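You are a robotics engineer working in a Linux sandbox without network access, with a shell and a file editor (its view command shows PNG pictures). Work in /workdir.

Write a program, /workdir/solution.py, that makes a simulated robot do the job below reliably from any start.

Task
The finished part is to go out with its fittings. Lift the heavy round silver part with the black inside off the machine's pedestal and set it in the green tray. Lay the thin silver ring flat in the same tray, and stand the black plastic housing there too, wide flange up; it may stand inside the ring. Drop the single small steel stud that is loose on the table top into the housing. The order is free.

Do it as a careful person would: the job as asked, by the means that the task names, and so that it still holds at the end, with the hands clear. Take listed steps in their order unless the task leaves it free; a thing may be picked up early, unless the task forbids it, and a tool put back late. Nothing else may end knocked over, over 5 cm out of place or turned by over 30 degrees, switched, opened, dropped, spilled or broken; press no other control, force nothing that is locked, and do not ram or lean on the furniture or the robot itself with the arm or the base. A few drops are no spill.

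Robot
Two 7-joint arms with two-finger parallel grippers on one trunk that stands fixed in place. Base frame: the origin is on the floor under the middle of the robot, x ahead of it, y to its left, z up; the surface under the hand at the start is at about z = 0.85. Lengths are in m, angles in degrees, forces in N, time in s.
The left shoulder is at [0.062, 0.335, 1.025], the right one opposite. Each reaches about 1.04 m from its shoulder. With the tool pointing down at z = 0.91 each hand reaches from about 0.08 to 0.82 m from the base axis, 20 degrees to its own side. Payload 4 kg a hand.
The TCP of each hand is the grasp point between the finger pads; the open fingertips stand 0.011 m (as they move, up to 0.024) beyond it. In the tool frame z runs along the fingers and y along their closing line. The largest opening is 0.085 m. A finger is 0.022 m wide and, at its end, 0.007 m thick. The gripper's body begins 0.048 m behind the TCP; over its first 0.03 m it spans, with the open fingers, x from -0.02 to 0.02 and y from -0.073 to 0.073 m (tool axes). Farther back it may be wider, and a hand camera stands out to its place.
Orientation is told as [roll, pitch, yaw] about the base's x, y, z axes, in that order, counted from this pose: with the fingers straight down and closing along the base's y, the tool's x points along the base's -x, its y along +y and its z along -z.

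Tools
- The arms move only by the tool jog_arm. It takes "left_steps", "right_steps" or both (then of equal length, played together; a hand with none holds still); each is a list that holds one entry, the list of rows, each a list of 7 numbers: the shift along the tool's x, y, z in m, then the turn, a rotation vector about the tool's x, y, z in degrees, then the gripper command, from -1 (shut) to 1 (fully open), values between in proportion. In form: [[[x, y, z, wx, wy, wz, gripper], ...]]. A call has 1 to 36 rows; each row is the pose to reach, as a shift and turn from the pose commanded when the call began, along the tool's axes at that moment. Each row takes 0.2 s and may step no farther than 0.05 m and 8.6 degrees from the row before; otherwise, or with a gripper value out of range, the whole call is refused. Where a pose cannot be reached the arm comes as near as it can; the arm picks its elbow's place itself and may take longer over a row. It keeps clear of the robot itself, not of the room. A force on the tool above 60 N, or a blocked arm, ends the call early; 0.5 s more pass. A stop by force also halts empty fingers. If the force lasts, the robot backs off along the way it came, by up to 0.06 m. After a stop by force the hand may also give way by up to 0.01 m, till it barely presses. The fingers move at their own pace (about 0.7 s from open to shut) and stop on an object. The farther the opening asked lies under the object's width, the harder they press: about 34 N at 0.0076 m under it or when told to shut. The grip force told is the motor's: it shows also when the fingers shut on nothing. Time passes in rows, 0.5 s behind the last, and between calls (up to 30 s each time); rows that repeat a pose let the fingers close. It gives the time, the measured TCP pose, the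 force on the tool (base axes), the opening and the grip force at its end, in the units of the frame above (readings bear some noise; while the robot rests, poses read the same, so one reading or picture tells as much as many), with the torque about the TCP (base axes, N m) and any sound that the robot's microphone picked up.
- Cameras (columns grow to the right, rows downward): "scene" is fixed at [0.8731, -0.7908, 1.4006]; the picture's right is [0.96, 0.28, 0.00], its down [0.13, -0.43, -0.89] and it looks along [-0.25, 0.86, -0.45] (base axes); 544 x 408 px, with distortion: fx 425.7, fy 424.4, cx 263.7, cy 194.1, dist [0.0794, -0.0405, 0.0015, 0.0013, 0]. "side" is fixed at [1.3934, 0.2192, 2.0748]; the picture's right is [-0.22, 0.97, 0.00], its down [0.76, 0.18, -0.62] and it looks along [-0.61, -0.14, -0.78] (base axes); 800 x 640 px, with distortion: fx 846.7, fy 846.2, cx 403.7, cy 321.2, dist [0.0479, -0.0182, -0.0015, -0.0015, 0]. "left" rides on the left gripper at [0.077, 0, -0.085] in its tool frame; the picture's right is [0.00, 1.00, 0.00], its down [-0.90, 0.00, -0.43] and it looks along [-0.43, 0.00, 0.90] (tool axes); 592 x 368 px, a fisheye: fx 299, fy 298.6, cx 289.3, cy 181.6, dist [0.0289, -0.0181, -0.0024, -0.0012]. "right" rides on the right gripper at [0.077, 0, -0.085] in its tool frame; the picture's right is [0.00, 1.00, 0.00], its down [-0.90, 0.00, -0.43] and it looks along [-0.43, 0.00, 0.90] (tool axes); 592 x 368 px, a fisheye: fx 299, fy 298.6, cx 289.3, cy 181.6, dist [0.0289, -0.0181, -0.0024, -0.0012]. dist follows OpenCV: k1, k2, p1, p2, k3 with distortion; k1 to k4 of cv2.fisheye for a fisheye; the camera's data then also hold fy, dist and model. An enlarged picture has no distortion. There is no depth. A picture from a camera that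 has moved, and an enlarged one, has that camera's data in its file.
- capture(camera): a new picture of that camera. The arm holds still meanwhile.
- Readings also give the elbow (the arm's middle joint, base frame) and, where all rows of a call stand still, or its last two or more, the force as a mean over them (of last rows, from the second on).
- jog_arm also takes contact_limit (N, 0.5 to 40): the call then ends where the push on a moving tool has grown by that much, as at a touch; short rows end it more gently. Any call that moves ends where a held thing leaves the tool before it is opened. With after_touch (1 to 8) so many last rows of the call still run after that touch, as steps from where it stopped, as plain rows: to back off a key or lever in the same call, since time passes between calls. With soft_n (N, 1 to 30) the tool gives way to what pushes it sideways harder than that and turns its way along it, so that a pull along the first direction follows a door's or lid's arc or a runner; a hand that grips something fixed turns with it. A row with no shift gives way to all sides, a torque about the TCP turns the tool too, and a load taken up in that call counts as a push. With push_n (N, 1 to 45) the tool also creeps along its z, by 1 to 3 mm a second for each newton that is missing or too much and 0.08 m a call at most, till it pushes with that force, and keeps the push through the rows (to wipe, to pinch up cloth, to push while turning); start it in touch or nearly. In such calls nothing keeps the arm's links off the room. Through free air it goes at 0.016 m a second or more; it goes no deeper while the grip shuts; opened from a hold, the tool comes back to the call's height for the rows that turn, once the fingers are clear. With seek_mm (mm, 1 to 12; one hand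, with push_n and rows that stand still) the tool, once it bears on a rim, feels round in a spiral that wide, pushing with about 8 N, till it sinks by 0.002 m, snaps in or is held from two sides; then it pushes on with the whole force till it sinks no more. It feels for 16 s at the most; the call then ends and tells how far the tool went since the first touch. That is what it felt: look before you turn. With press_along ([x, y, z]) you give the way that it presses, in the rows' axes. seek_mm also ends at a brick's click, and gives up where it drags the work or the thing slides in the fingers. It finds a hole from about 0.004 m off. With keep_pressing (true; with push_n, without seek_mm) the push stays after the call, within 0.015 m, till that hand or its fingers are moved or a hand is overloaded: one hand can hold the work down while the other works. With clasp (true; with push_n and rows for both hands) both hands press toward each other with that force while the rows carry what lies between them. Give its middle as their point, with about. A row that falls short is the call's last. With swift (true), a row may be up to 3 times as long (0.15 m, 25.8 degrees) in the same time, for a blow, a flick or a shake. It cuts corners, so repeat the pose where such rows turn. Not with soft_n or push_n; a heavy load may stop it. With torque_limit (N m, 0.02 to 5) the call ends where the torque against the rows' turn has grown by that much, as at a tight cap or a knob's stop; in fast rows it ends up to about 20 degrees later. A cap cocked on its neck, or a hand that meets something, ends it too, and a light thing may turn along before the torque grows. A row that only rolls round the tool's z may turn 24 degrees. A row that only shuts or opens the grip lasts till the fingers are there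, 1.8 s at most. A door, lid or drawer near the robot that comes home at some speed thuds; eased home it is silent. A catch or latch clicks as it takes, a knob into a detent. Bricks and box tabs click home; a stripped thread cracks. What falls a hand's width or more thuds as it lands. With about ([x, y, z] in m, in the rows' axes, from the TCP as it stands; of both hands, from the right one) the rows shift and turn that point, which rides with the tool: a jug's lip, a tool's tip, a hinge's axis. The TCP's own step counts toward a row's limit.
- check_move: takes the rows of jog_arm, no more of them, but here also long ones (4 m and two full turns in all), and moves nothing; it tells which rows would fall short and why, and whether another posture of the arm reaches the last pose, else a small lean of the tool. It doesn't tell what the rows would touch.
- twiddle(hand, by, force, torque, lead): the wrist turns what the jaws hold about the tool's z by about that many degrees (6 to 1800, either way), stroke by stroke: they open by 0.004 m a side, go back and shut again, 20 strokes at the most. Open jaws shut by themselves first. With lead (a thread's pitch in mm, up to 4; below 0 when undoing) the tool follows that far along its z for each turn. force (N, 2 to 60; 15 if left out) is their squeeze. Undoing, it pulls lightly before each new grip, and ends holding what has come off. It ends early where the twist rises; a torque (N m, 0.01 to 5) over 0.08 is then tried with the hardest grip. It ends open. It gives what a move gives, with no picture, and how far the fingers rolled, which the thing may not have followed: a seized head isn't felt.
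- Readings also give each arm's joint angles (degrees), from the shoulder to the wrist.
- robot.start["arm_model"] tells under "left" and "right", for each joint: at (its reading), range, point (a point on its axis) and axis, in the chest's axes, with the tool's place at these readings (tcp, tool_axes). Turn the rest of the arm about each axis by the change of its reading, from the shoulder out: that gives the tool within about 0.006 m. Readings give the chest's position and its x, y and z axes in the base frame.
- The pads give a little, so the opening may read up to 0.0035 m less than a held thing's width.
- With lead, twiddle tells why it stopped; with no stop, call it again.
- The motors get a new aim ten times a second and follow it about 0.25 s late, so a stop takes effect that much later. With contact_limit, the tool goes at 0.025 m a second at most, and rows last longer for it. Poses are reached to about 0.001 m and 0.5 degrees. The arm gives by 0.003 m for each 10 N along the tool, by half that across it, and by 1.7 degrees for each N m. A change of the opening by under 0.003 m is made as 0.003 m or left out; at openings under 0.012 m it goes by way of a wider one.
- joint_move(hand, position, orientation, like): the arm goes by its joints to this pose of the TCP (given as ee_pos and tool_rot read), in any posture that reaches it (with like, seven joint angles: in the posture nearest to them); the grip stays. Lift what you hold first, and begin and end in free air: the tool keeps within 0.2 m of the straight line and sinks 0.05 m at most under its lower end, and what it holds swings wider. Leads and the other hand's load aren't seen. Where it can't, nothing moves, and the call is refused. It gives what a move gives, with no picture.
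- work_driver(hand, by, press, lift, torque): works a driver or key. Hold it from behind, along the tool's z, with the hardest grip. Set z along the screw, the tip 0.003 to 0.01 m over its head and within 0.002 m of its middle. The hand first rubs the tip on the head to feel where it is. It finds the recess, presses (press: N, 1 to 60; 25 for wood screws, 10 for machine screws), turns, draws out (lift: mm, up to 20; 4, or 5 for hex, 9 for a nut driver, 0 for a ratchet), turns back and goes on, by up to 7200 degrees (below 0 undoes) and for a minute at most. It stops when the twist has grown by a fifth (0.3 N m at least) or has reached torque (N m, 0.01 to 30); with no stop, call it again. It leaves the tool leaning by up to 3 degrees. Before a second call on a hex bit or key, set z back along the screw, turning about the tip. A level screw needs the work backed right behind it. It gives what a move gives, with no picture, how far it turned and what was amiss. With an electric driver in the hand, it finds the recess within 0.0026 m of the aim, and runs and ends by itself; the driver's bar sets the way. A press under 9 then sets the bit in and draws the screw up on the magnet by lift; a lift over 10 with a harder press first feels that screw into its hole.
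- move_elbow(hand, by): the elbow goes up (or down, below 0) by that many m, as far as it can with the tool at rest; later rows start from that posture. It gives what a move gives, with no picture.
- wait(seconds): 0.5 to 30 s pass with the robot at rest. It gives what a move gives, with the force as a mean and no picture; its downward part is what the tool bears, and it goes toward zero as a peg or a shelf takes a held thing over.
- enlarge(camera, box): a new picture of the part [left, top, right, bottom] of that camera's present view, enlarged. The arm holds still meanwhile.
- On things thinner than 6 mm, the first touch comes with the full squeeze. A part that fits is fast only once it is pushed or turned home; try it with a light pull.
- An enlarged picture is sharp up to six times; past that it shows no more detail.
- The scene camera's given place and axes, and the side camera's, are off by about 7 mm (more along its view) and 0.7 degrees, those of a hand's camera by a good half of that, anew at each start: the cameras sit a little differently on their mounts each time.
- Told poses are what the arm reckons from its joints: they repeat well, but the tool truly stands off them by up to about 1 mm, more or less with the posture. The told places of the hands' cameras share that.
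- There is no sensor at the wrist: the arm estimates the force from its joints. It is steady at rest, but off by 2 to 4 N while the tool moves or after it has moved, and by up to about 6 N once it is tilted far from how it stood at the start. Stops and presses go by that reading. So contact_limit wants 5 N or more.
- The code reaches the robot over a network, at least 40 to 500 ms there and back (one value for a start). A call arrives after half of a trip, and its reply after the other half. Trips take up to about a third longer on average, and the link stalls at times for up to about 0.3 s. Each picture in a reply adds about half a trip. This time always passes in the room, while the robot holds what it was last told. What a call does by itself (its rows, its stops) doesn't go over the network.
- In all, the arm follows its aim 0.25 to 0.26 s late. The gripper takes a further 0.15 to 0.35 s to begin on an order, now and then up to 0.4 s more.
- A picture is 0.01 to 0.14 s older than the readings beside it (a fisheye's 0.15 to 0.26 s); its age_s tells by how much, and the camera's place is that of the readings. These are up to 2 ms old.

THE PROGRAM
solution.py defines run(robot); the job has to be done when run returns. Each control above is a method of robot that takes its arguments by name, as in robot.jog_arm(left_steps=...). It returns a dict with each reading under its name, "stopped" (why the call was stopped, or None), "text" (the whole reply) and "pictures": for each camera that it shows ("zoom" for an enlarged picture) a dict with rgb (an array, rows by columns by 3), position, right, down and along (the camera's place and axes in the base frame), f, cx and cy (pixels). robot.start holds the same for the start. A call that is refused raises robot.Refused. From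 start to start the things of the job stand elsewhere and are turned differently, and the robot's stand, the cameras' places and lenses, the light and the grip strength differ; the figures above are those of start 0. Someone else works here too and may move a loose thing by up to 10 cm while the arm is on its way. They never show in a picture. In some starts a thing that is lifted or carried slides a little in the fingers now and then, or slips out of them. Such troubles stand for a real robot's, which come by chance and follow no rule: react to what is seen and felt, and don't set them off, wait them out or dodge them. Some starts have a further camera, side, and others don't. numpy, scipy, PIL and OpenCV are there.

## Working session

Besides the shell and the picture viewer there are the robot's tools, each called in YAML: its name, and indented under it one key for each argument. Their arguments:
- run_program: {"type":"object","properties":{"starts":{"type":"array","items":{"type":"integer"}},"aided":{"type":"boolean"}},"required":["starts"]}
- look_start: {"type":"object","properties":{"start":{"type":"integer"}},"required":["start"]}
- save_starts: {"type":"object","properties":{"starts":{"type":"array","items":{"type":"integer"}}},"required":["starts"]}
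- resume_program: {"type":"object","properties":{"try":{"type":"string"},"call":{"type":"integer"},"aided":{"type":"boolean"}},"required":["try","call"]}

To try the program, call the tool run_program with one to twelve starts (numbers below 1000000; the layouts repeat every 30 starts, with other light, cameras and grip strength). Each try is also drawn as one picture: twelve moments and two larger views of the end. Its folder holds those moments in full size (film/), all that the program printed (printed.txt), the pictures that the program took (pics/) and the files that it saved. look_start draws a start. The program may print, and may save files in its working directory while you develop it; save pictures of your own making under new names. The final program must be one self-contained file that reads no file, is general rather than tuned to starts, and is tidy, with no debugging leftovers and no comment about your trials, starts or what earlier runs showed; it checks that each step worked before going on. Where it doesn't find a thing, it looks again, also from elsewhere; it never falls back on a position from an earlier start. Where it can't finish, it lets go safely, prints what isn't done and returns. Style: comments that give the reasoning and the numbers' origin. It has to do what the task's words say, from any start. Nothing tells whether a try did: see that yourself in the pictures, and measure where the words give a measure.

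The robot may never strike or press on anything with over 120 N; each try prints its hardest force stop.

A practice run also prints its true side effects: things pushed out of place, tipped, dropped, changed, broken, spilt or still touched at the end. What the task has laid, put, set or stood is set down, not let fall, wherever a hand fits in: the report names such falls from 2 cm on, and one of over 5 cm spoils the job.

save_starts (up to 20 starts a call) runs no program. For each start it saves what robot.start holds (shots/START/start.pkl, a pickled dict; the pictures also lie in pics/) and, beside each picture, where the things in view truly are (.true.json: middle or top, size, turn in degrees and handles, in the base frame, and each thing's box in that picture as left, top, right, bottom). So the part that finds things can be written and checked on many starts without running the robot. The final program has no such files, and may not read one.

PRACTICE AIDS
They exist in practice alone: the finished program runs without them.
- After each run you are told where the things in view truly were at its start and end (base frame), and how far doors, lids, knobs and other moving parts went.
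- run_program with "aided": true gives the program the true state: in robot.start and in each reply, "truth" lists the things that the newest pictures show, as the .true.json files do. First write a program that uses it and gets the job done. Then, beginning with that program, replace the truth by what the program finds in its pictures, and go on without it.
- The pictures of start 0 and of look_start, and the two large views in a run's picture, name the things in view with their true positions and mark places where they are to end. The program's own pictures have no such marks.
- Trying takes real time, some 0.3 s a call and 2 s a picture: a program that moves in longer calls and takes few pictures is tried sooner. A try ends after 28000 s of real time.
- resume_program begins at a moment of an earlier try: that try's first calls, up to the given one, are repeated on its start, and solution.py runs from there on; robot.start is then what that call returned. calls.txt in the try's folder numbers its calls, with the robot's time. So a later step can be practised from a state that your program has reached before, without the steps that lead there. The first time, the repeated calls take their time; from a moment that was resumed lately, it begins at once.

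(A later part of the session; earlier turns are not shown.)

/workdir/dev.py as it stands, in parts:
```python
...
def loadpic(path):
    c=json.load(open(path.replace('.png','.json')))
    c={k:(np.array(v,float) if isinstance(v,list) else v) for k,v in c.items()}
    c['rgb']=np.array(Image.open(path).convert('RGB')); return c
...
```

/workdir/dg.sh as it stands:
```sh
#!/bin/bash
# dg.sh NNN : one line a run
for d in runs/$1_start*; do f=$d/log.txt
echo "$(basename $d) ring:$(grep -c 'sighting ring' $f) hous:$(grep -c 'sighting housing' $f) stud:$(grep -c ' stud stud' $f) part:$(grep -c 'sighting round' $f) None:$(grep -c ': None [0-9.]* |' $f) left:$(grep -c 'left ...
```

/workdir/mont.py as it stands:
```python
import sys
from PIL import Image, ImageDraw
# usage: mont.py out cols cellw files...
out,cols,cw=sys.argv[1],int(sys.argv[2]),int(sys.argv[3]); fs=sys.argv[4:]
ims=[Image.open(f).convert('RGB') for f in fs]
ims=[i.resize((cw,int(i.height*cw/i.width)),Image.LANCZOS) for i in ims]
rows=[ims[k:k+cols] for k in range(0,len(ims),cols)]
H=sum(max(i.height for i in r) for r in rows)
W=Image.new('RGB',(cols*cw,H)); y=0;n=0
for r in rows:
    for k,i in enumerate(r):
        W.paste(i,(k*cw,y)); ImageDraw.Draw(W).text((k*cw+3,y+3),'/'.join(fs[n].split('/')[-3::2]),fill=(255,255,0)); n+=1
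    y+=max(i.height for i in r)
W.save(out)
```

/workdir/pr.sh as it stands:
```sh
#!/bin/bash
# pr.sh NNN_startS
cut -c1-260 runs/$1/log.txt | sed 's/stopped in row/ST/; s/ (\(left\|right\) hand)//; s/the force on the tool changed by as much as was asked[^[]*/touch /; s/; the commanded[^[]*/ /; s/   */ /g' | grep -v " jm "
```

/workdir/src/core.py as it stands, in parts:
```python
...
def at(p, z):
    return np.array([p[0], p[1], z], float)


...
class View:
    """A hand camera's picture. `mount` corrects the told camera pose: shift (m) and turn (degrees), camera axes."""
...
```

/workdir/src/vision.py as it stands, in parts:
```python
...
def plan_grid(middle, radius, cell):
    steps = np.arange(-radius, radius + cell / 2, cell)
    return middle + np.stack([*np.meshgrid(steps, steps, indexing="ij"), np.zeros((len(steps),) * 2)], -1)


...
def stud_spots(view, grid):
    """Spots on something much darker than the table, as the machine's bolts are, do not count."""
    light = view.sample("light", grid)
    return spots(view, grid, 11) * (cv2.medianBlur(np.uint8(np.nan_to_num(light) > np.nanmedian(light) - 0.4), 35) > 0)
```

View /workdir/runs/056_start188/film.png

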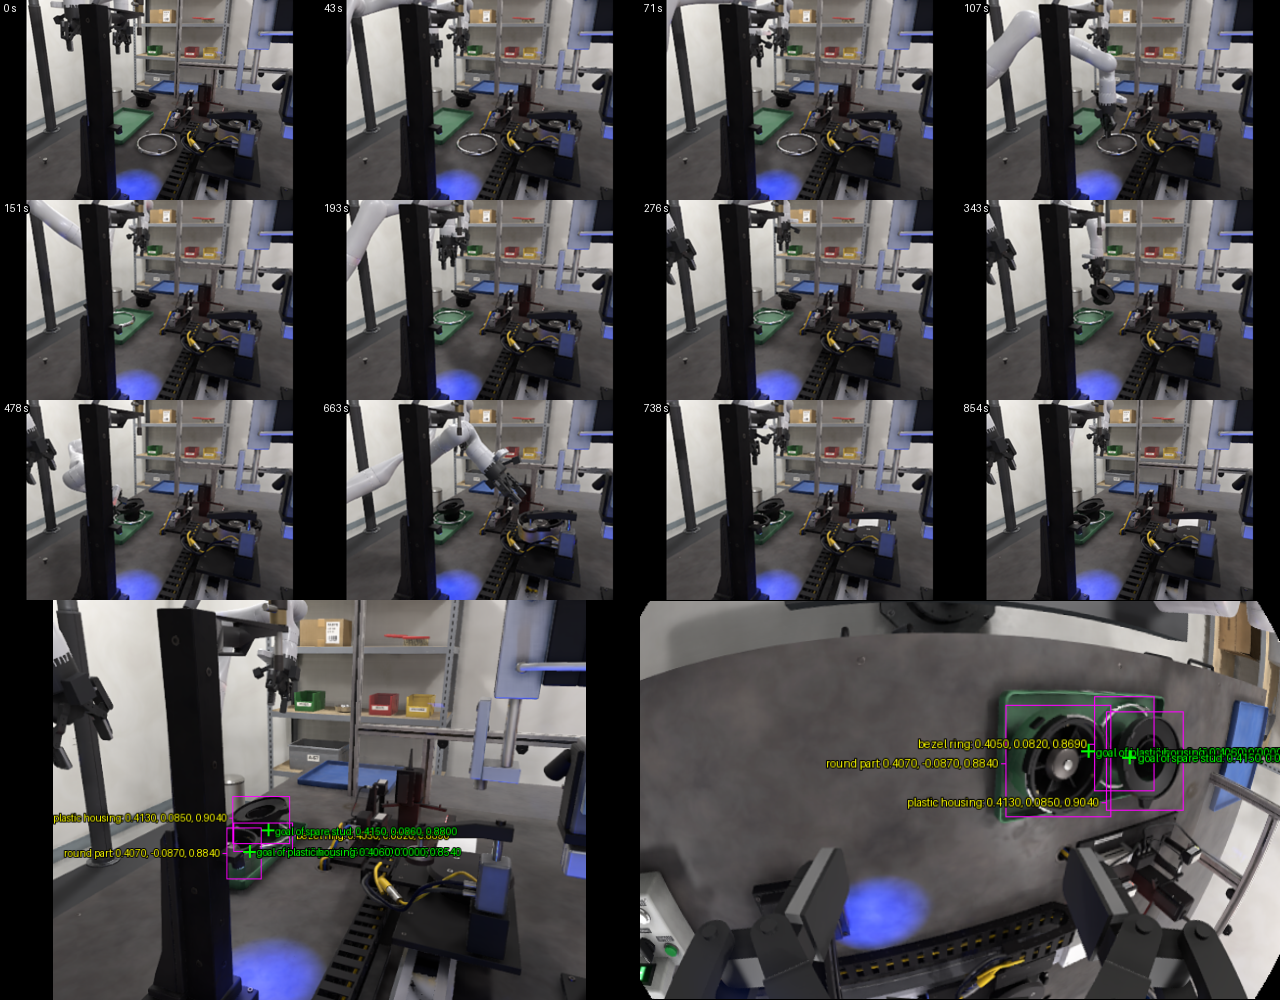

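run_program:
  starts: [194,195,196,197,200,201,202,203,204,206,207,208]

```text
start 194: the program ran to its end; ended at 545 s after 334 calls; force stops 0; side effects: none; picture: runs/057_start194/film.png
truly, at the start (base frame, m): round part middle [0.93, -0.084, 0.992], turned -90.0 degrees; outfeed tray top [0.343, 0.05, 0.854], turned -90.0 degrees; bezel ring middle [0.557, -0.223, 0.865], turned 91.0 degrees; plastic housing middle [0.399, 0.364, 0.9], turned -4.0 degrees; spare stud middle [0.274, -0.347, 0.86], turned 30.0 degrees; outfeed tray middle [0.343, 0.05, 0.862], turned -90.0 degrees
truly, at the end (base frame, m): round part middle [0.341, -0.038, 0.884], turned 41.0 degrees; outfeed tray top [0.343, 0.05, 0.854], turned -90.0 degrees; bezel ring middle [0.343, 0.133, 0.869], turned 110.0 degrees; plastic housing middle [0.337, 0.137, 0.904], turned -2.0 degrees; spare stud middle [0.339, 0.136, 0.868], turned 14.0 degrees; outfeed tray middle [0.343, 0.05, 0.862], turned -90.0 degrees
truly, parts that move: first chain link turns from -4 (shut) to 46 (open) degrees: 1.5 at the start, 1.5 to 2.7 on the way, 2.7 at the end; second chain link turns from -4 (shut) to 46 (open) degrees: -1.7 at the start, -4 to -1.7 on the way, -4 at the end; third chain link turns from -4 (shut) to 46 (open) degrees: 44.4 at the start, 44.4 to 45.5 on the way, 45.5 at the end; eighth chain link turns from -4 (shut) to 46 (open) degrees: 0 at the start, 0 to 0 on the way, 0 at the end; ninth chain link turns from -4 (shut) to 46 (open) degrees: 0 at the start, 0 to 0 on the way, 0 at the end; seventh chain link turns from -4 (shut) to 46 (open) degrees: -0 at the start, -0 to -0 on the way, -0 at the end; tenth chain link turns from -4 (shut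) to 46 (open) degrees: 0 at the start, 0 to 0 on the way, 0 at the end; fourth chain link turns from -4 (shut) to 46 (open) degrees: 45.6 at the start, 45.6 to 45.6 on the way, 45.6 at the end

start 195: the program ran to its end; ended at 677 s after 364 calls; force stops 0; side effects: none; picture: runs/057_start195/film.png
truly, at the start (base frame, m): round part middle [0.93, -0.084, 0.992], turned -90.0 degrees; outfeed tray top [0.322, 0.05, 0.854], turned -90.0 degrees; bezel ring middle [0.641, -0.11, 0.865], turned 95.0 degrees; plastic housing middle [0.415, 0.375, 0.9], turned -2.0 degrees; spare stud middle [0.26, -0.361, 0.86], turned 136.0 degrees; outfeed tray middle [0.322, 0.05, 0.862], turned -90.0 degrees
truly, at the end (base frame, m): round part middle [0.32, -0.04, 0.884], turned 47.0 degrees; outfeed tray top [0.322, 0.05, 0.854], turned -90.0 degrees; bezel ring middle [0.323, 0.133, 0.869], turned 109.0 degrees; plastic housing middle [0.315, 0.135, 0.904], turned -3.0 degrees; spare stud middle [0.313, 0.14, 0.864], turned 74.0 degrees; outfeed tray middle [0.322, 0.05, 0.862], turned -90.0 degrees
truly, parts that move: first chain link turns from -4 (shut) to 46 (open) degrees: 1.5 at the start, 1.5 to 2.7 on the way, 2.7 at the end; second chain link turns from -4 (shut) to 46 (open) degrees: -1.7 at the start, -4 to -1.7 on the way, -4 at the end; third chain link turns from -4 (shut) to 46 (open) degrees: 44.4 at the start, 44.4 to 45.4 on the way, 45.4 at the end; ninth chain link turns from -4 (shut) to 46 (open) degrees: 0 at the start, 0 to 0 on the way, 0 at the end; eighth chain link turns from -4 (shut) to 46 (open) degrees: 0 at the start, 0 to 0 on the way, 0 at the end; tenth chain link turns from -4 (shut) to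 46 (open) degrees: 0 at the start, 0 to 0 on the way, 0 at the end; seventh chain link turns from -4 (shut) to 46 (open) degrees: -0 at the start, -0 to -0 on the way, -0 at the end; fourth chain link turns from -4 (shut) to 46 (open) degrees: 45.6 at the start, 45.6 to 45.6 on the way, 45.6 at the end

start 196: the program ran to its end; ended at 516 s after 363 calls; force stops 0; side effects: none; picture: runs/057_start196/film.png
truly, at the start (base frame, m): round part middle [0.93, -0.134, 0.992], turned -90.0 degrees; outfeed tray top [0.325, 0.0, 0.854], turned -90.0 degrees; bezel ring middle [0.605, -0.215, 0.865], turned 7.0 degrees; plastic housing middle [0.308, 0.341, 0.9], turned 80.0 degrees; spare stud middle [0.273, -0.352, 0.86], turned 50.0 degrees; outfeed tray middle [0.325, 0.0, 0.862], turned -90.0 degrees
truly, at the end (base frame, m): round part middle [0.324, -0.09, 0.884], turned 48.0 degrees; outfeed tray top [0.325, 0.0, 0.854], turned -90.0 degrees; bezel ring middle [0.326, 0.082, 0.869], turned 110.0 degrees; plastic housing middle [0.318, 0.088, 0.904], turned 22.0 degrees; spare stud middle [0.322, 0.087, 0.868], turned 71.0 degrees
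truly, parts that move: first chain link turns from -4 (shut) to 46 (open) degrees: 1.5 at the start, 1.5 to 2.7 on the way, 2.7 at the end; second chain link turns from -4 (shut) to 46 (open) degrees: -1.7 at the start, -4 to -1.7 on the way, -4 at the end; third chain link turns from -4 (shut) to 46 (open) degrees: 44.4 at the start, 44.4 to 45.5 on the way, 45.5 at the end; eighth chain link turns from -4 (shut) to 46 (open) degrees: 0 at the start, 0 to 0 on the way, 0 at the end; ninth chain link turns from -4 (shut) to 46 (open) degrees: 0 at the start, 0 to 0 on the way, 0 at the end; fourth chain link turns from -4 (shut) to 46 (open) degrees: 45.6 at the start, 45.6 to 45.6 on the way, 45.6 at the end; seventh chain link turns from -4 (shut) to 46 (open) degrees: -0 at the start, -0 to -0 on the way, -0 at the end; tenth chain link turns from -4 (shut) to 46 (open) degrees: 0 at the start, 0 to 0 on the way, 0 at the end

start 197: the program ran to its end; ended at 518 s after 339 calls; force stops 0; side effects: none; picture: runs/057_start197/film.png
truly, at the start (base frame, m): round part middle [0.93, -0.134, 0.992], turned -90.0 degrees; outfeed tray top [0.331, 0.0, 0.854], turned -90.0 degrees; bezel ring middle [0.577, -0.275, 0.865], turned -94.0 degrees; plastic housing middle [0.361, 0.355, 0.9], turned 84.0 degrees; spare stud middle [0.447, -0.246, 0.86], turned 122.0 degrees; outfeed tray middle [0.331, 0.0, 0.862], turned -90.0 degrees
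truly, at the end (base frame, m): round part middle [0.328, -0.087, 0.884], turned 44.0 degrees; outfeed tray top [0.331, 0.0, 0.854], turned -90.0 degrees; bezel ring middle [0.328, 0.084, 0.869], turned 20.0 degrees; plastic housing middle [0.325, 0.086, 0.904], turned 22.0 degrees; spare stud middle [0.326, 0.079, 0.864], turned 163.0 degrees
truly, parts that move: first chain link turns from -4 (shut) to 46 (open) degrees: 1.5 at the start, 1.5 to 2.7 on the way, 2.7 at the end; second chain link turns from -4 (shut) to 46 (open) degrees: -1.7 at the start, -4 to -1.7 on the way, -4 at the end; third chain link turns from -4 (shut) to 46 (open) degrees: 44.4 at the start, 44.4 to 45.5 on the way, 45.5 at the end; eighth chain link turns from -4 (shut) to 46 (open) degrees: 0 at the start, 0 to 0 on the way, 0 at the end; ninth chain link turns from -4 (shut) to 46 (open) degrees: 0 at the start, 0 to 0 on the way, 0 at the end; seventh chain link turns from -4 (shut) to 46 (open) degrees: -0 at the start, -0 to -0 on the way, -0 at the end; fourth chain link turns from -4 (shut) to 46 (open) degrees: 45.6 at the start, 45.6 to 45.6 on the way, 45.6 at the end; tenth chain link turns from -4 (shut) to 46 (open) degrees: 0 at the start, 0 to 0 on the way, 0 at the end

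start 200: the program ran to its end; ended at 606 s after 414 calls; force stops 0; side effects: none; picture: runs/057_start200/film.png
truly, at the start (base frame, m): round part middle [0.93, -0.085, 0.992], turned -90.0 degrees; outfeed tray top [0.422, 0.05, 0.854], turned -90.0 degrees; bezel ring middle [0.626, -0.117, 0.865], turned 86.0 degrees; plastic housing middle [0.409, 0.351, 0.9], turned 89.0 degrees; spare stud middle [0.361, -0.272, 0.86], turned -51.0 degrees; outfeed tray middle [0.422, 0.05, 0.862], turned -90.0 degrees
truly, at the end (base frame, m): round part middle [0.42, -0.037, 0.884], turned 17.0 degrees; outfeed tray top [0.422, 0.05, 0.854], turned -90.0 degrees; bezel ring middle [0.417, 0.138, 0.869], turned 112.0 degrees; plastic housing middle [0.417, 0.137, 0.904], turned 22.0 degrees; spare stud middle [0.421, 0.135, 0.868], turned -61.0 degrees
truly, parts that move: first chain link turns from -4 (shut) to 46 (open) degrees: 1.5 at the start, 1.5 to 2.7 on the way, 2.7 at the end; second chain link turns from -4 (shut) to 46 (open) degrees: -1.7 at the start, -4 to -1.7 on the way, -4 at the end; third chain link turns from -4 (shut) to 46 (open) degrees: 44.4 at the start, 44.4 to 45.4 on the way, 45.4 at the end; ninth chain link turns from -4 (shut) to 46 (open) degrees: 0 at the start, 0 to 0 on the way, 0 at the end; eighth chain link turns from -4 (shut) to 46 (open) degrees: 0 at the start, 0 to 0 on the way, 0 at the end; tenth chain link turns from -4 (shut) to 46 (open) degrees: 0 at the start, 0 to 0 on the way, 0 at the end; seventh chain link turns from -4 (shut) to 46 (open) degrees: -0 at the start, -0 to -0 on the way, -0 at the end; fourth chain link turns from -4 (shut) to 46 (open) degrees: 45.6 at the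 start, 45.6 to 45.6 on the way, 45.6 at the end

start 201: the program ran to its end; ended at 539 s after 337 calls; force stops 0; side effects: none; picture: runs/057_start201/film.png
truly, at the start (base frame, m): round part middle [0.93, -0.135, 0.992], turned -90.0 degrees; outfeed tray top [0.43, 0.0, 0.854], turned -90.0 degrees; bezel ring middle [0.644, -0.193, 0.865], turned 6.0 degrees; plastic housing middle [0.316, 0.337, 0.9], turned -85.0 degrees; spare stud middle [0.454, -0.326, 0.86], turned -24.0 degrees; outfeed tray middle [0.43, 0.0, 0.862], turned -90.0 degrees
truly, at the end (base frame, m): round part middle [0.427, -0.089, 0.884], turned 16.0 degrees; outfeed tray top [0.43, 0.0, 0.854], turned -90.0 degrees; bezel ring middle [0.43, 0.083, 0.869], turned 20.0 degrees; plastic housing middle [0.432, 0.093, 0.904], turned -80.0 degrees; spare stud middle [0.43, 0.089, 0.868], turned 10.0 degrees
truly, parts that move: first chain link turns from -4 (shut) to 46 (open) degrees: 1.5 at the start, 1.5 to 2.7 on the way, 2.7 at the end; second chain link turns from -4 (shut) to 46 (open) degrees: -1.7 at the start, -4 to -1.7 on the way, -4 at the end; third chain link turns from -4 (shut) to 46 (open) degrees: 44.4 at the start, 44.4 to 45.5 on the way, 45.5 at the end; eighth chain link turns from -4 (shut) to 46 (open) degrees: 0 at the start, 0 to 0 on the way, 0 at the end; ninth chain link turns from -4 (shut) to 46 (open) degrees: 0 at the start, 0 to 0 on the way, 0 at the end; seventh chain link turns from -4 (shut) to 46 (open) degrees: -0 at the start, -0 to -0 on the way, -0 at the end; fourth chain link turns from -4 (shut) to 46 (open) degrees: 45.6 at the start, 45.6 to 45.6 on the way, 45.6 at the end; tenth chain link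 turns from -4 (shut) to 46 (open) degrees: 0 at the start, 0 to 0 on the way, 0 at the end

start 202: the program ran to its end; ended at 680 s after 362 calls; force stops 0; side effects: none; picture: runs/057_start202/film.png
truly, at the start (base frame, m): round part middle [0.93, -0.135, 0.992], turned -90.0 degrees; outfeed tray top [0.31, 0.0, 0.854], turned -90.0 degrees; bezel ring middle [0.663, -0.213, 0.865], turned 173.0 degrees; plastic housing middle [0.376, 0.32, 0.9], turned 1.0 degrees; spare stud middle [0.413, -0.395, 0.86], turned 70.0 degrees; outfeed tray middle [0.31, 0.0, 0.862], turned -90.0 degrees
truly, at the end (base frame, m): round part middle [0.306, -0.088, 0.884], turned 51.0 degrees; outfeed tray top [0.31, 0.0, 0.854], turned -90.0 degrees; bezel ring middle [0.312, 0.082, 0.869], turned -140.0 degrees; plastic housing middle [0.302, 0.087, 0.904], turned 2.0 degrees; spare stud middle [0.305, 0.086, 0.868], turned 54.0 degrees
truly, parts that move: first chain link turns from -4 (shut) to 46 (open) degrees: 1.5 at the start, 1.5 to 2.7 on the way, 2.7 at the end; second chain link turns from -4 (shut) to 46 (open) degrees: -1.7 at the start, -4 to -1.7 on the way, -4 at the end; third chain link turns from -4 (shut) to 46 (open) degrees: 44.4 at the start, 44.4 to 45.5 on the way, 45.5 at the end; eighth chain link turns from -4 (shut) to 46 (open) degrees: 0 at the start, 0 to 0 on the way, 0 at the end; ninth chain link turns from -4 (shut) to 46 (open) degrees: 0 at the start, 0 to 0 on the way, 0 at the end; seventh chain link turns from -4 (shut) to 46 (open) degrees: -0 at the start, -0 to -0 on the way, -0 at the end; fourth chain link turns from -4 (shut) to 46 (open) degrees: 45.6 at the start, 45.6 to 45.6 on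 the way, 45.6 at the end; tenth chain link turns from -4 (shut) to 46 (open) degrees: 0 at the start, 0 to 0 on the way, -0 at the end

start 203: the program ran to its end; ended at 538 s after 329 calls; force stops 0; side effects: none; picture: runs/057_start203/film.png
truly, at the start (base frame, m): round part middle [0.93, -0.135, 0.992], turned -90.0 degrees; outfeed tray top [0.406, 0.0, 0.854], turned -90.0 degrees; bezel ring middle [0.636, -0.12, 0.865], turned -90.0 degrees; plastic housing middle [0.466, 0.31, 0.9], turned 99.0 degrees; spare stud middle [0.454, -0.231, 0.86], turned -54.0 degrees; outfeed tray middle [0.406, 0.0, 0.862], turned -90.0 degrees
truly, at the end (base frame, m): round part middle [0.402, -0.091, 0.884], turned 22.0 degrees; outfeed tray top [0.406, 0.0, 0.854], turned -90.0 degrees; bezel ring middle [0.403, 0.084, 0.869], turned 20.0 degrees; plastic housing middle [0.399, 0.085, 0.904], turned 22.0 degrees; spare stud middle [0.402, 0.085, 0.868], turned -54.0 degrees
truly, parts that move: first chain link turns from -4 (shut) to 46 (open) degrees: 1.5 at the start, 1.5 to 2.7 on the way, 2.7 at the end; second chain link turns from -4 (shut) to 46 (open) degrees: -1.7 at the start, -4 to -1.7 on the way, -4 at the end; third chain link turns from -4 (shut) to 46 (open) degrees: 44.4 at the start, 44.4 to 45.5 on the way, 45.5 at the end; eighth chain link turns from -4 (shut) to 46 (open) degrees: 0 at the start, 0 to 0 on the way, 0 at the end; ninth chain link turns from -4 (shut) to 46 (open) degrees: 0 at the start, 0 to 0 on the way, 0 at the end; fourth chain link turns from -4 (shut) to 46 (open) degrees: 45.6 at the start, 45.6 to 45.6 on the way, 45.6 at the end; seventh chain link turns from -4 (shut)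 to 46 (open) degrees: -0 at the start, -0 to -0 on the way, -0 at the end; tenth chain link turns from -4 (shut) to 46 (open) degrees: 0 at the start, 0 to 0 on the way, 0 at the end

start 204: the program ran to its end; ended at 771 s after 547 calls; force stops 0; side effects: none; picture: runs/057_start204/film.png
truly, at the start (base frame, m): round part middle [0.93, -0.135, 0.992], turned -90.0 degrees; outfeed tray top [0.425, 0.0, 0.854], turned -90.0 degrees; bezel ring middle [0.655, -0.12, 0.865], turned -90.0 degrees; plastic housing middle [0.296, 0.285, 0.9], turned 170.0 degrees; spare stud middle [0.413, -0.331, 0.86], turned -161.0 degrees; outfeed tray middle [0.425, 0.0, 0.862], turned -90.0 degrees
truly, at the end (base frame, m): round part middle [0.422, -0.09, 0.884], turned 16.0 degrees; outfeed tray top [0.425, 0.0, 0.854], turned -90.0 degrees; bezel ring middle [0.423, 0.085, 0.869], turned 20.0 degrees; plastic housing middle [0.433, 0.086, 0.904], turned 171.0 degrees; spare stud middle [0.455, -0.371, 0.856], turned -135.0 degrees
truly, parts that move: first chain link turns from -4 (shut) to 46 (open) degrees: 1.5 at the start, 1.5 to 2.7 on the way, 2.7 at the end; second chain link turns from -4 (shut) to 46 (open) degrees: -1.7 at the start, -4 to -1.7 on the way, -4 at the end; third chain link turns from -4 (shut) to 46 (open) degrees: 44.4 at the start, 44.4 to 45.5 on the way, 45.5 at the end; eighth chain link turns from -4 (shut) to 46 (open) degrees: 0 at the start, 0 to 0 on the way, 0 at the end; ninth chain link turns from -4 (shut) to 46 (open) degrees: 0 at the start, 0 to 0 on the way, 0 at the end; fourth chain link turns from -4 (shut) to 46 (open) degrees: 45.6 at the start, 45.6 to 45.6 on the way, 45.6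 at the end; seventh chain link turns from -4 (shut) to 46 (open) degrees: -0 at the start, -0 to -0 on the way, -0 at the end; tenth chain link turns from -4 (shut) to 46 (open) degrees: 0 at the start, 0 to 0 on the way, 0 at the end
Not done, dropping the stud: the stud was not found.
Not done, the last check: the stud was not found.

start 206: the program ran to its end; ended at 516 s after 327 calls; force stops 0; side effects: none; picture: runs/057_start206/film.png
truly, at the start (base frame, m): round part middle [0.93, -0.135, 0.992], turned -90.0 degrees; outfeed tray top [0.402, 0.0, 0.854], turned -90.0 degrees; bezel ring middle [0.632, -0.12, 0.865], turned -90.0 degrees; plastic housing middle [0.468, 0.312, 0.9], turned -104.0 degrees; spare stud middle [0.364, -0.447, 0.86], turned -173.0 degrees; outfeed tray middle [0.402, 0.0, 0.862], turned -90.0 degrees
truly, at the end (base frame, m): round part middle [0.4, -0.087, 0.884], turned 23.0 degrees; outfeed tray top [0.402, 0.0, 0.854], turned -90.0 degrees; bezel ring middle [0.399, 0.083, 0.869], turned 20.0 degrees; plastic housing middle [0.404, 0.093, 0.904], turned -102.0 degrees; spare stud middle [0.401, 0.092, 0.868], turned -148.0 degrees
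truly, parts that move: first chain link turns from -4 (shut) to 46 (open) degrees: 1.5 at the start, 1.5 to 2.7 on the way, 2.7 at the end; second chain link turns from -4 (shut) to 46 (open) degrees: -1.7 at the start, -4 to -1.7 on the way, -4 at the end; third chain link turns from -4 (shut) to 46 (open) degrees: 44.4 at the start, 44.4 to 45.5 on the way, 45.5 at the end; eighth chain link turns from -4 (shut) to 46 (open) degrees: 0 at the start, 0 to 0 on the way, 0 at the end; ninth chain link turns from -4 (shut) to 46 (open) degrees: 0 at the start, 0 to 0 on the way, -0 at the end; fourth chain link turns from -4 (shut) to 46 (open) degrees: 45.6 at the start, 45.6 to 45.6 on the way, 45.6 at the end; seventh chain link turns from -4 (shut) to 46 (open) degrees: -0 at the start, -0 to -0 on the way, -0 at the end; tenth chain link turns from -4 (shut) to 46 (open) degrees: 0 at the start, 0 to 0 on the way, 0 at the end

start 207: the program ran to its end; ended at 517 s after 326 calls; force stops 0; side effects: none; picture: runs/057_start207/film.png
truly, at the start (base frame, m): round part middle [0.93, -0.085, 0.992], turned -90.0 degrees; outfeed tray top [0.437, 0.05, 0.854], turned -90.0 degrees; bezel ring middle [0.665, -0.07, 0.865], turned -90.0 degrees; plastic housing middle [0.373, 0.336, 0.9], turned -170.0 degrees; spare stud middle [0.366, -0.299, 0.86], turned -73.0 degrees; outfeed tray middle [0.437, 0.05, 0.862], turned -90.0 degrees
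truly, at the end (base frame, m): round part middle [0.434, -0.037, 0.884], turned 13.0 degrees; outfeed tray top [0.437, 0.05, 0.854], turned -90.0 degrees; bezel ring middle [0.436, 0.134, 0.869], turned 20.0 degrees; plastic housing middle [0.446, 0.138, 0.904], turned -173.0 degrees; spare stud middle [0.441, 0.139, 0.868], turned -75.0 degrees
truly, parts that move: first chain link turns from -4 (shut) to 46 (open) degrees: 1.5 at the start, 1.5 to 2.7 on the way, 2.7 at the end; second chain link turns from -4 (shut) to 46 (open) degrees: -1.7 at the start, -4 to -1.7 on the way, -4 at the end; third chain link turns from -4 (shut) to 46 (open) degrees: 44.4 at the start, 44.4 to 45.4 on the way, 45.4 at the end; eighth chain link turns from -4 (shut) to 46 (open) degrees: 0 at the start, 0 to 0 on the way, 0 at the end; ninth chain link turns from -4 (shut) to 46 (open) degrees: -0 at the start, -0 to -0 on the way, 0 at the end; seventh chain link turns from -4 (shut) to 46 (open) degrees: -0 at the start, -0 to -0 on the way, -0 at the end; tenth chain link turns from -4 (shut) to 46 (open) degrees: 0 at the start, 0 to 0 on the way, 0 at the end; fourth chain link turns from -4 (shut) to 46 (open) degrees: 45.6 at the start, 45.6 to 45.6 on the way, 45.6 at the end

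start 208: the program ran to its end; ended at 511 s after 324 calls; force stops 0; side effects: none; picture: runs/057_start208/film.png
truly, at the start (base frame, m): round part middle [0.98, -0.185, 0.992], turned -90.0 degrees; outfeed tray top [0.42, 0.001, 0.854], turned -90.0 degrees; bezel ring middle [0.561, -0.328, 0.865], turned -88.0 degrees; plastic housing middle [0.508, 0.303, 0.9], turned -9.0 degrees; spare stud middle [0.316, -0.294, 0.86], turned -6.0 degrees; outfeed tray middle [0.42, 0.001, 0.862], turned -90.0 degrees
truly, at the end (base frame, m): round part middle [0.418, -0.085, 0.884], turned 17.0 degrees; outfeed tray top [0.42, 0.001, 0.854], turned -90.0 degrees; bezel ring middle [0.417, 0.083, 0.869], turned 19.0 degrees; plastic housing middle [0.412, 0.087, 0.904], turned -8.0 degrees; spare stud middle [0.413, 0.087, 0.868], turned -26.0 degrees
truly, parts that move: first chain link turns from -4 (shut) to 46 (open) degrees: 1.5 at the start, 1.5 to 2.7 on the way, 2.7 at the end; second chain link turns from -4 (shut) to 46 (open) degrees: -1.7 at the start, -4 to -1.7 on the way, -4 at the end; third chain link turns from -4 (shut) to 46 (open) degrees: 44.4 at the start, 44.4 to 45.4 on the way, 45.4 at the end; fourth chain link turns from -4 (shut) to 46 (open) degrees: 45.6 at the start, 45.6 to 45.6 on the way, 45.6 at the end; fifth chain link turns from -4 (shut) to 46 (open) degrees: 45.6 at the start, 45.6 to 45.6 on the way, 45.6 at the end; seventh chain link turns from -4 (shut) to 46 (open) degrees: -0 at the start, -0 to -0 on the way, -0 at the end; sixth chain link turns from -4 (shut) to 46 (open) degrees: 44.5 at the start, 44.5 to 44.7 on the way, 44.7 at the end; eighth chain link turns from -4 (shut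) to 46 (open) degrees: 0 at the start, 0 to 0 on the way, 0 at the end
```

```bash
cd /workdir && ./dg.sh 057
```

```text
057_start194 ring:2 hous:3 stud:1 part:3 None:2 left:0 sound:0 oor:0 ref:0 blk:0 minsup:0.8125 
057_start195 ring:3 hous:3 stud:1 part:3 None:2 left:0 sound:0 oor:0 ref:0 blk:0 minsup:0.7159 
057_start196 ring:3 hous:3 stud:1 part:3 None:2 left:1 sound:0 oor:0 ref:0 blk:0 minsup:0.7917 
057_start197 ring:2 hous:3 stud:1 part:3 None:2 left:0 sound:0 oor:0 ref:0 blk:0 minsup:0.7812 
057_start200 ring:2 hous:4 stud:1 part:3 None:2 left:0 sound:0 oor:0 ref:0 blk:0 minsup:0.8009 
057_start201 ring:2 hous:3 stud:1 part:3 None:2 left:0 sound:0 oor:0 ref:0 blk:0 minsup:0.85 
057_start202 ring:3 hous:3 stud:1 part:3 None:2 left:1 sound:0 oor:0 ref:0 blk:0 minsup:0.8167 
057_start203 ring:2 hous:3 stud:1 part:3 None:2 left:0 sound:0 oor:0 ref:0 blk:0 minsup:0.8392 
057_start204 ring:3 hous:3 stud:15 part:3 None:1 left:0 sound:0 oor:0 ref:0 blk:0 minsup:0.8333 Not done, dropping the stud: the stud was not found.
Not done, the last check: the stud was not found.
057_start206 ring:2 hous:3 stud:1 part:3 None:2 left:0 sound:0 oor:0 ref:0 blk:0 minsup:0.7396 
057_start207 ring:2 hous:3 stud:1 part:3 None:2 left:0 sound:0 oor:0 ref:0 blk:0 minsup:0.8555 
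057_start208 ring:2 hous:3 stud:1 part:3 None:2 left:0 sound:0 oor:0 ref:0 blk:0 minsup:0.8167 
```

```bash
cd /workdir && ./pr.sh 057_start204 | grep -A22 -m1 "stud stud" | cut -c1-150; grep -n "capture\|enlarge" runs/057_start204/calls.txt | awk '$2>300 && $2<420' | tr '\n' ';' | cut -c1-900; ls runs/057_start204/pics/*.png | sed 's/.*\///' | tr '\n' ' ' | cut -c700-1900
```

```text
 338.2 stud stud: [ 0.415 -0.33 0.868] t0.0 y0.0 [ 0.415 -0.331 0.862] | true None
 357.1 stud stud: None [ 0.461 -0.371 0.862] | true None
 371.3 stud stud: None [ 0.459 -0.369 0.862] | true None
 386.4 stud stud: None [ 0.456 -0.37 0.862] | true None
 402.9 stud stud: None [ 0.457 -0.37 0.862] | true None
 424.4 stud stud: None [ 0.459 -0.366 0.862] | true None
 438.4 arc ring: [0.4238 0.0819 0.854 ] t0.0 y90.4 1.0 1.0 | true None
 446.4 sighting round part: [ 0.9289 -0.1366 0.9658] t1.3 y72.4 0.875 | true None
 449.4 measured round part: [ 0.9301 -0.1376 0.9642] t0.8 y132.6 0.8333 | true None
 455.6 #335 r [ 0.8595 -0.1378 1.09 ] [0.3, 47.1, -179.6] w0.0851 g0.1 F[-1.2, -0.1, 1.8] [44, 68, 104, 53, -90, 68, 14]
 463.8 #340 r [ 0.914 -0.1998 1.0127] [-0.3, 51.9, 167.7] w0.03 g0.1 F[-0.1, -0.5, 2.8] ST 13: touch [40, 78, 104, 52, -91, 57, 2]
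 465.6 #341 r [ 0.9137 -0.1996 1.0142] [-0.7, 51.5, 167.4] w0.0211 g44.1 F[0.8, 0.7, 3.7] [40, 77, 104, 52, -91, 58, 2]
 470.0 #342 r [ 0.8839 -0.2169 1.0178] [0.0, 52.3, -172.8] w0.0192 g43.5 F[-0.2, 6.5, 2.1] [39, 71, 95, 69, -109, 61, 45]
 476.5 sighting round part: [ 0.8878 -0.1485 0.9695] t6.0 y87.4 0.8522 | true None
 479.6 measured round part: [ 0.888 -0.1483 0.968 ] t6.7 y27.6 0.8609 | true None
 482.1 #353 r [ 0.8127 -0.1504 1.0895] [0.5, 47.0, -179.8] w0.0847 g0.0 F[1.2, -1.8, 1.0] [50, 68, 108, 67, -92, 70, 23]
 492.1 #359 r [ 0.8808 -0.1512 1.0094] [-3.9, 37.9, 175.3] w0.0622 g43.6 F[-3.7, -2.1, 4.0] [35, 72, 100, 42, -92, 73, 6]
 493.3 #360 r [ 0.8818 -0.1502 1.0095] [-3.7, 37.4, 175.4] w0.0622 g42.9 F[-1.0, -0.6, -8.6] [34, 72, 100, 40, -91, 73, 4]
 494.1 #361 r [ 0.8772 -0.1527 1.0094] [-3.6, 40.0, 175.6] w0.0622 g43.2 F[-1.3, -0.2, -9.5] [38, 73, 102, 48, -94, 71, 9]
 495.1 #362 r [ 0.8732 -0.1547 1.0096] [-3.7, 42.4, 175.5] w0.0622 g43.3 F[-1.6, -1.4, -8.0] [40, 73, 102, 54, -95, 68, 13]
 496.8 #363 r [ 0.8679 -0.1571 1.0193] [-4.4, 45.3, 175.1] w0.0622 g43.3 F[-0.2, -1.1, -11.7] [43, 73, 102, 60, -96, 66, 17]
 498.6 #364 r [ 0.8679 -0.1558 1.0315] [-4.6, 45.5, 175.0] w0.0622 g43.3 F[-1.1, -1.2, -13.7] [43, 72, 102, 58, -96, 66, 16]
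 500.0 #365 r [ 0.8679 -0.1573 1.0432] [-4.7, 45.5, 174.9] w0.0622 g43.2 F[-0.1, -1.7, -12.0] [42, 71, 103, 57, -96, 68, 16]
219:219 304.3 s capture;220:220 304.5 s enlarge;222:222 311.3 s capture;229:229 329.1 s capture;233:233 332.8 s capture;234:234 333.0 s enlarge;238:238 338.4 s capture;239:239 338.6 s enlarge;243:243 344.6 s capture;246:246 347.9 s capture;250:250 351.7 s capture;251:251 351.9 s enlarge;255:255 357.2 s capture;256:256 357.4 s enlarge;259:259 360.5 s capture;263:263 365.8 s capture;264:264 366.0 s enlarge;268:268 371.4 s capture;269:269 371.6 s enlarge;272:272 376.4 s capture;276:276 380.9 s capture;277:277 381.1 s enlarge;281:281 386.5 s capture;282:282 386.7 s enlarge;286:286 391.8 s capture;290:290 397.5 s capture;291:291 397.7 s enlarge;295:295 403.1 s capture;296:296 403.2 s enlarge;299:299 408.1 s capture;302:302 412.7 s capture;306:306 419.0 s capture;307:307 419.2 s enlarge;
188_zoom.png 190_left.png 200_left.png 203_left.png 204_zoom.png 208_left.png 209_zoom.png 211_right.png 216_left.png 233_right.png 235_left.png 236_zoom.png 247_left.png 251_left.png 252_zoom.png 255_left.png 256_zoom.png 258_right.png 266_right.png 270_right.png 271_zoom.png 276_right.png 277_zoom.png 281_right.png 284_right.png 288_right.png 289_zoom.png 294_right.png 295_zoom.png 298_right.png 302_right.png 303_zoom.png 307_right.png 308_zoom.png 312_right.png 316_right.png 317_zoom.png 321_right.png 322_zoom.png 326_right.png 331_right.png 332_zoom.png 336_right.png 337_zoom.png 340_right.png 343_right.png 348_right.png 349_zoom.png 353_right.png 354_zoom.png 357_right.png 360_right.png 364_right.png 365_zoom.png 372_right.png 373_zoom.png 376_right.png 377_zoom.png 380_left.png 391_right.png 392_zoom.png 395_right.png 396_zoom.png 399_left.png 422_left.png 424_right.png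 425_zoom.png 434_right.png 438_right.png 439_zoom.png 442_right.png 443_zoom.png 445_left.png 454_left.png 457_left.png 458_zoom.png 461_left.png 462_zoom.png 464_right.png 474_right.png 475_zoom.png 479_right.png 483_right.png 484_zoom.png 488_right.png 489_zoom.png 494_right.png 495_zoom.png 499_right.png 500
```

```bash
cd /workdir && P=runs/057_start204/pics; python3 mont.py m.png 4 300 $P/271_zoom.png $P/277_zoom.png $P/281_right.png $P/284_right.png $P/289_zoom.png $P/295_zoom.png $P/303_zoom.png $P/308_zoom.png; cat ds.py | head -30; head -3 runs/057_start204/log.txt | cut -c1-200; grep calibrated runs/057_start204/log.txt
```

```text
import re,glob,os
from dev import *
def dataset(run):
    calls=[l.split() for l in open(f'runs/{run}/calls.txt')]
    pics=sorted([f for f in glob.glob(f'runs/{run}/pics/*.png') if not os.path.basename(f).startswith('000_')],key=lambda f:int(os.path.basename(f).split('_')[0]))
    pc=[(float(c[1]),c[3]) for c in calls if len(c)>3 and c[3] in('capture','enlarge')]
    assert len(pc)==len(pics),(len(pc),len(pics))
    out=[];mounts=[];width={'l':.085,'r':.085};hand={}
    for l in open(f'runs/{run}/log.txt'):
        m=re.match(r'\s*([\d.]+)\s+#\d+ ([lr]) \[([^\]]*)\] \[([^\]]*)\] w([\d.]+)',l)
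        if m: width[m[2]]=float(m[5]); hand[m[2]]=(np.array(m[3].split(),float),np.array(m[4].split(','),float)); continue
        m=re.match(r'\s*([\d.]+) (calibrated|sighting|measured|unmoved|in hand|inside|spot|stud) ([a-z ]+): (.*)\| true \[([^\]]*)\] t(\S+) y(\S+)',l)
        if not m: continue
        t=float(m[1])
        if m[2]=='calibrated': mounts.append(np.array(re.findall(r'\[([^\]]*)\]',m[4])[1].split(),float)); continue
        side='left' if m[3]=='housing' else 'right'
        upto=lambda kind:(lambda L:[f for tt,f in L[:1+next((i for i,(tt,f) in enumerate(L) if tt>t-0.15),len(L))]])([(tt,f) for (tt,k),f in zip(pc,pics) if k==kind])
        z,c=upto('enlarge'),upto('capture')
        if m[2] in('sighting','unmoved','spot'): fs=c[-1:]; side='left' if 'left' in fs[0] else 'right'
        elif m[2] in('in hand','inside'): fs=z[-1:]
        else: fs=z[-2:]
        g=re.match(r'\[([^\]]*)\] t(\S+) y(\S+)',m[4])
        out.append(dict(run=run,t=t,kind=m[2],name=m[3],files=fs,mount=mounts[0 if side=='left' else -1],opening=width[side[0]] if m[2]=='in hand' else .085,hand=hand.get(side[0]),
            got=g and (np.array(g[1].split(),float),float(g[2]),float(g[3])),true=dict(centre=np.array(m[5].split(','),float),tilt=float(m[6]),yaw=float(m[7]))))
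    return out
def views(d,View): return [View(loadpic(f),d['mount'],d['opening']) for f in d['files']]
RUNS33=[os.path.basename(r) for r in sorted(glob.glob('runs/033_*'))]
   3.6 #2 jm r [ 0.33 -0.36  1.17] [ 72. -24.  68.  90.   2.  97. 175.] -> [ 77. -28.  66.  90.   6.  97. 168.]  [ 0.   0.2 -0.5]
  21.2 calibrated green tray: [0.4245 0.0008 0.85  ] t0.0 y90.4 [-0.0031  0.004   0.0021 -0.2935 -0.1623  0.813 ] 1.0 | true None
  29.6 #18 jm l [0.33 0.36 1.17] [ 72. -23.  69.  90.   1.  97. 175.] -> [ 77. -28.  66.  90.   6.  97. 168.]  [ 0.6  0.  -0.2]
  21.2 calibrated green tray: [0.4245 0.0008 0.85  ] t0.0 y90.4 [-0.0031  0.004   0.0021 -0.2935 -0.1623  0.813 ] 1.0 | true None
  53.7 calibrated green tray: [0.4256 0.0019 0.85  ] t0.0 y90.4 [ 0.0086  0.0002  0.0052 -0.0377 -0.1182  0.637 ] 0.9701 | true None
```

View /workdir/m.png

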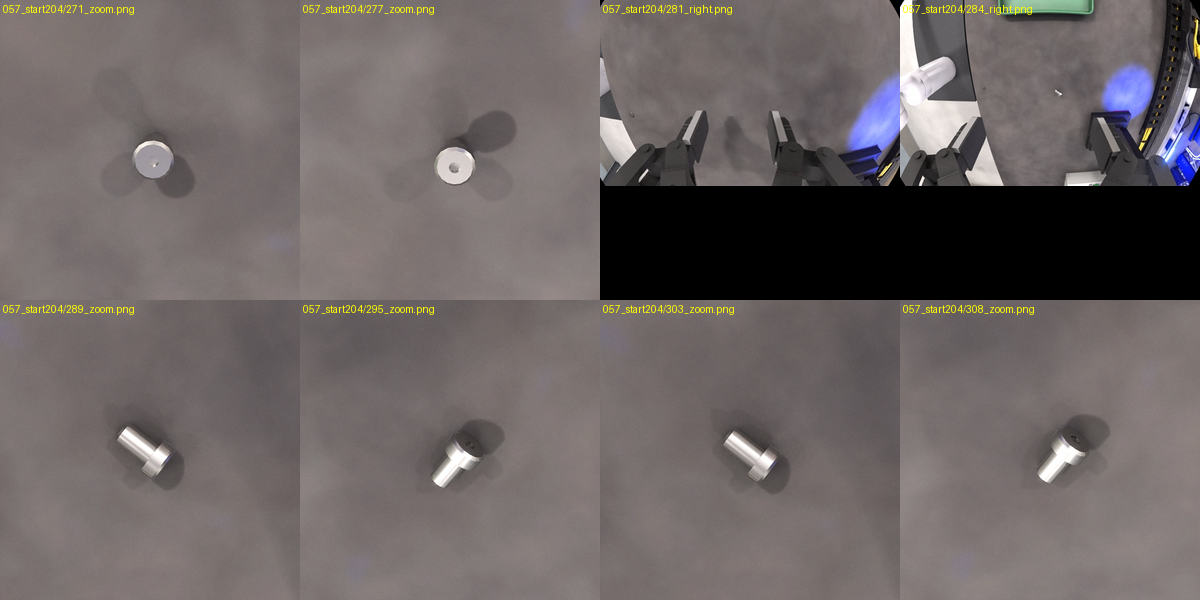

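```bash
cd /workdir && cat dev.py | head -20; cat > k1.py <<'E'
from dev import loadpic
import numpy as np, solution as S
np.set_printoptions(precision=3,suppress=True,linewidth=200)
m=np.array([0.0086,0.0002,0.0052,-0.0377,-0.1182,0.637])
P='runs/057_start204/pics/'
for a,b,g in ((271,277,[.415,-.331]),(289,295,[.461,-.371]),(303,308,[.459,-.369]),(317,322,[.456,-.37])):
    views=[S.View(loadpic(f'{P}{k}_zoom.png'),m,.085) for k in (a,b)]
    out=[]
    for h in np.arange(-0.012,0.03,0.002):
        grid=S.plan_grid(S.at(g,.85+h),0.04,0.001)
        sc=np.sqrt(np.prod([np.maximum(S.stud_spots(v,grid),0) for v in views],0)); out.append(sc.max())
    print(np.round(out,2), np.argmax(out)*2-12)
print([v.position for v in views])
E
python3 k1.py
```

```text
import json,glob,re,pickle
import numpy as np, cv2
from PIL import Image
def loadpic(path):
    c=json.load(open(path.replace('.png','.json')))
    c={k:(np.array(v,float) if isinstance(v,list) else v) for k,v in c.items()}
    c['rgb']=np.array(Image.open(path).convert('RGB')); return c
def draw(view,pts,out=None,scale=2,img=None,col=(255,0,0)):
    if img is None: img=cv2.resize(np.clip(view.rgb,0,255).astype(np.uint8),None,fx=scale,fy=scale,interpolation=cv2.INTER_CUBIC)
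    for u in view.project(np.reshape(pts,(-1,3))):
        if np.all(np.abs(u)<5000): cv2.circle(img,(int(round(((u[0]+.5)*scale-.5)*16)),int(round(((u[1]+.5)*scale-.5)*16))),16,col,-1,cv2.LINE_AA,4)
    if out: Image.fromarray(img).save(out)
    return img
def survey(s):
    f=glob.glob(f'/workdir/runs/*_start{s}/survey.pkl')[-1]; return pickle.load(open(f,'rb'))
def sheet(ims,cols,cw,out,labels=None):
    ims=[np.clip(i,0,255).astype(np.uint8) for i in ims]
    ims=[cv2.resize(i,(cw,int(i.shape[0]*cw/i.shape[1])),interpolation=cv2.INTER_AREA) for i in ims]
    if labels:
        for i,l in zip(ims,labels): cv2.putText(i,str(l),(3,13),0,0.45,(255,255,0))
[0.03 0.03 0.03 0.03 0.15 0.2  0.24 0.26 0.28 0.29 0.3  0.3  0.31 0.32 0.32 0.32 0.32 0.31 0.3  0.28 0.26] 18
[0.34 0.33 0.41 0.44 0.46 0.47 0.47 0.47 0.46 0.45 0.45 0.45 0.43 0.42 0.4  0.37 0.34 0.31 0.29 0.27 0.25] -2
[0.32 0.36 0.42 0.44 0.45 0.46 0.46 0.46 0.45 0.44 0.45 0.43 0.42 0.41 0.39 0.36 0.33 0.3  0.29 0.27 0.24] 0
[0.3  0.34 0.4  0.4  0.43 0.43 0.43 0.43 0.42 0.42 0.42 0.42 0.4  0.39 0.37 0.34 0.31 0.29 0.27 0.25 0.22] 0
[array([ 0.465, -0.295,  1.073]), array([ 0.531, -0.378,  1.073])]
```

```bash
cd /workdir && grep -h -c "stud stud" runs/*/log.txt | paste -sd+ | bc; grep "stud stud: None\|spot stud" runs/*/log.txt | grep -v "057_start204" | cut -c6-150 | tail -20; echo; grep -h "stud stud: \[" runs/*/log.txt | sed 's/.*stud: \[//; s/\].*| true/ /' | awk '{print $3, $5}' | sort | uniq -c | tr '\n' ';'; grep -l "measure_stud\|stud_spots" *.py | tr '\n' ' '
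```

```text
036_start18/log.txt: 241.5 spot stud: [ 0.546 -0.188  0.862] t0.0 y0.0 0.3482 | true None
036_start20/log.txt: 263.2 spot stud: [ 0.362 -0.272  0.862] t0.0 y0.0 0.3762 | true None
036_start21/log.txt: 270.3 spot stud: [ 0.454 -0.329  0.862] t0.0 y0.0 0.5495 | true None
036_start22/log.txt: 257.4 spot stud: [ 0.412 -0.395  0.862] t0.0 y0.0 0.3702 | true None
036_start23/log.txt: 317.9 spot stud: [ 0.452 -0.234  0.862] t0.0 y0.0 0.2213 | true None
036_start24/log.txt: 288.8 spot stud: [ 0.415 -0.333  0.862] t0.0 y0.0 0.386 | true None
036_start26/log.txt: 264.9 spot stud: [ 0.362 -0.449  0.862] t0.0 y0.0 0.4216 | true None
036_start27/log.txt: 235.8 spot stud: [ 0.365 -0.3    0.862] t0.0 y0.0 0.3924 | true None
036_start29/log.txt: 276.1 spot stud: [ 0.489 -0.278  0.862] t0.0 y0.0 0.3143 | true None
042_start100/log.txt: 242.0 spot stud: [ 0.545 -0.352  0.862] t0.0 y0.0 0.4445 | true None
042_start101/log.txt: 244.8 spot stud: [ 0.419 -0.495  0.862] t0.0 y0.0 0.4476 | true None
042_start23/log.txt: 458.0 spot stud: [ 0.452 -0.229  0.862] t0.0 y0.0 0.265 | true None
042_start91/log.txt: 318.5 spot stud: [ 0.315 -0.262  0.862] t0.0 y0.0 0.476 | true None
042_start92/log.txt: 288.1 spot stud: [ 0.292 -0.398  0.862] t0.0 y0.0 0.3303 | true None
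042_start93/log.txt: 261.7 spot stud: [ 0.312 -0.416  0.862] t0.0 y0.0 0.4923 | true None
042_start95/log.txt: 268.9 spot stud: [ 0.272 -0.228  0.862] t0.0 y0.0 0.6747 | true None
042_start96/log.txt: 261.1 spot stud: [ 0.434 -0.33   0.862] t0.0 y0.0 0.4628 | true None
042_start97/log.txt: 257.4 spot stud: [ 0.396 -0.494  0.862] t0.0 y0.0 0.2916 | true None
042_start98/log.txt: 281.1 spot stud: [ 0.314 -0.385  0.862] t0.0 y0.0 0.4439 | true None
042_start99/log.txt: 467.5 spot stud: [ 0.309 -0.324  0.862] t0.0 y0.0 0.4326 | true None

      2 0.86 ;      1 0.86 t0;      3 0.862 ;      2 0.862 t0;      1 0.862 t78;      9 0.864 ;      2 0.864 t0;      2 0.864 t78;     11 0.866 ;     11 0.866 t0;      4 0.866 t79;     14 0.868 ;     15 0.868 t0;      1 0.868 t180;      8 0.87 ;      4 0.87 t0;      2 0.87 t180;      1 0.87 t79;      3 0.872 ;      1 0.872 t0;      1 0.872 t180;      5 0.874 t0;      4 0.874 t180;      1 0.876 t0;debug.py k1.py s4.py solution.py bash: bc: command not found
```

```bash
cd /workdir && grep -c "stud stud: None" runs/*/log.txt | grep -v ":0"; cat s4.py | cut -c1-220; head -c 900 s3.py
```

```text
runs/057_start204/log.txt:14
from h4 import *
class J2(Job):
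    def __init__(s): s.poses={}
for r in RUNS33:
    H=None
    for d in dataset(r):
        if d['name']=='housing': H=d['true']
        if d['kind']=='inside':
            v=views(d,View)[0]; floor=tp(H)(TUBE+0.012*UP); grid=plan_grid(floor,0.05,0.001)
            print(r[-2:],'inside',round(np.sort(spots(v,grid,5)[np.linalg.norm(grid-floor,axis=-1)<0.036])[-10],2),end='; ')
        if d['kind'] in('spot','stud') and apart(d['got'][0],d['true']['centre'])<.01:
            g=plan_grid(at(d['true']['centre'],d['true']['centre'][2]+.007),.06,.001)
            print(d['kind'],[round(float(stud_spots(v,g)[52:69,52:69].max()),2) for v in views(d,View)],end='; ')
    print()
from h4 import *
r='033_start62'
D=dataset(r); M={'left':[d for d in D if d['name']=='housing'][0]['mount'],'right':D[0]['mount']}
T=tp(dict(centre=np.array([.421,.140,.904]),yaw=15))
calls=[l.split() for l in open(f'runs/{r}/calls.txt')]
pics=sorted([f for f in glob.glob(f'runs/{r}/pics/*.png') if not os.path.basename(f).startswith('000_')],key=lambda f:int(os.path.basename(f).split('_')[0]))
pc=[(float(c[1]),c[3]) for c in calls if len(c)>3 and c[3] in('capture','enlarge')]
for (t,k),f in zip(pc,pics):
    if 220<t<295 and k=='capture':
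        v=View(loadpic(f),M['left' if 'left' in f else 'right'],.085)
        p=fit([v],HOUSING,HOUSING.whole,search(v,HOUSING,T,0.03,1)[0].moved_to(search(v,HOUSING,T,0.03,1)[0].origin) and T.moved_to(search(v,HOUSING,T,0.03,1)[0].origin),SHIFTED)
        print(t,f[-14:],p.origin,round(support([v],HOUSING,p),2))
print(T.origin)
```

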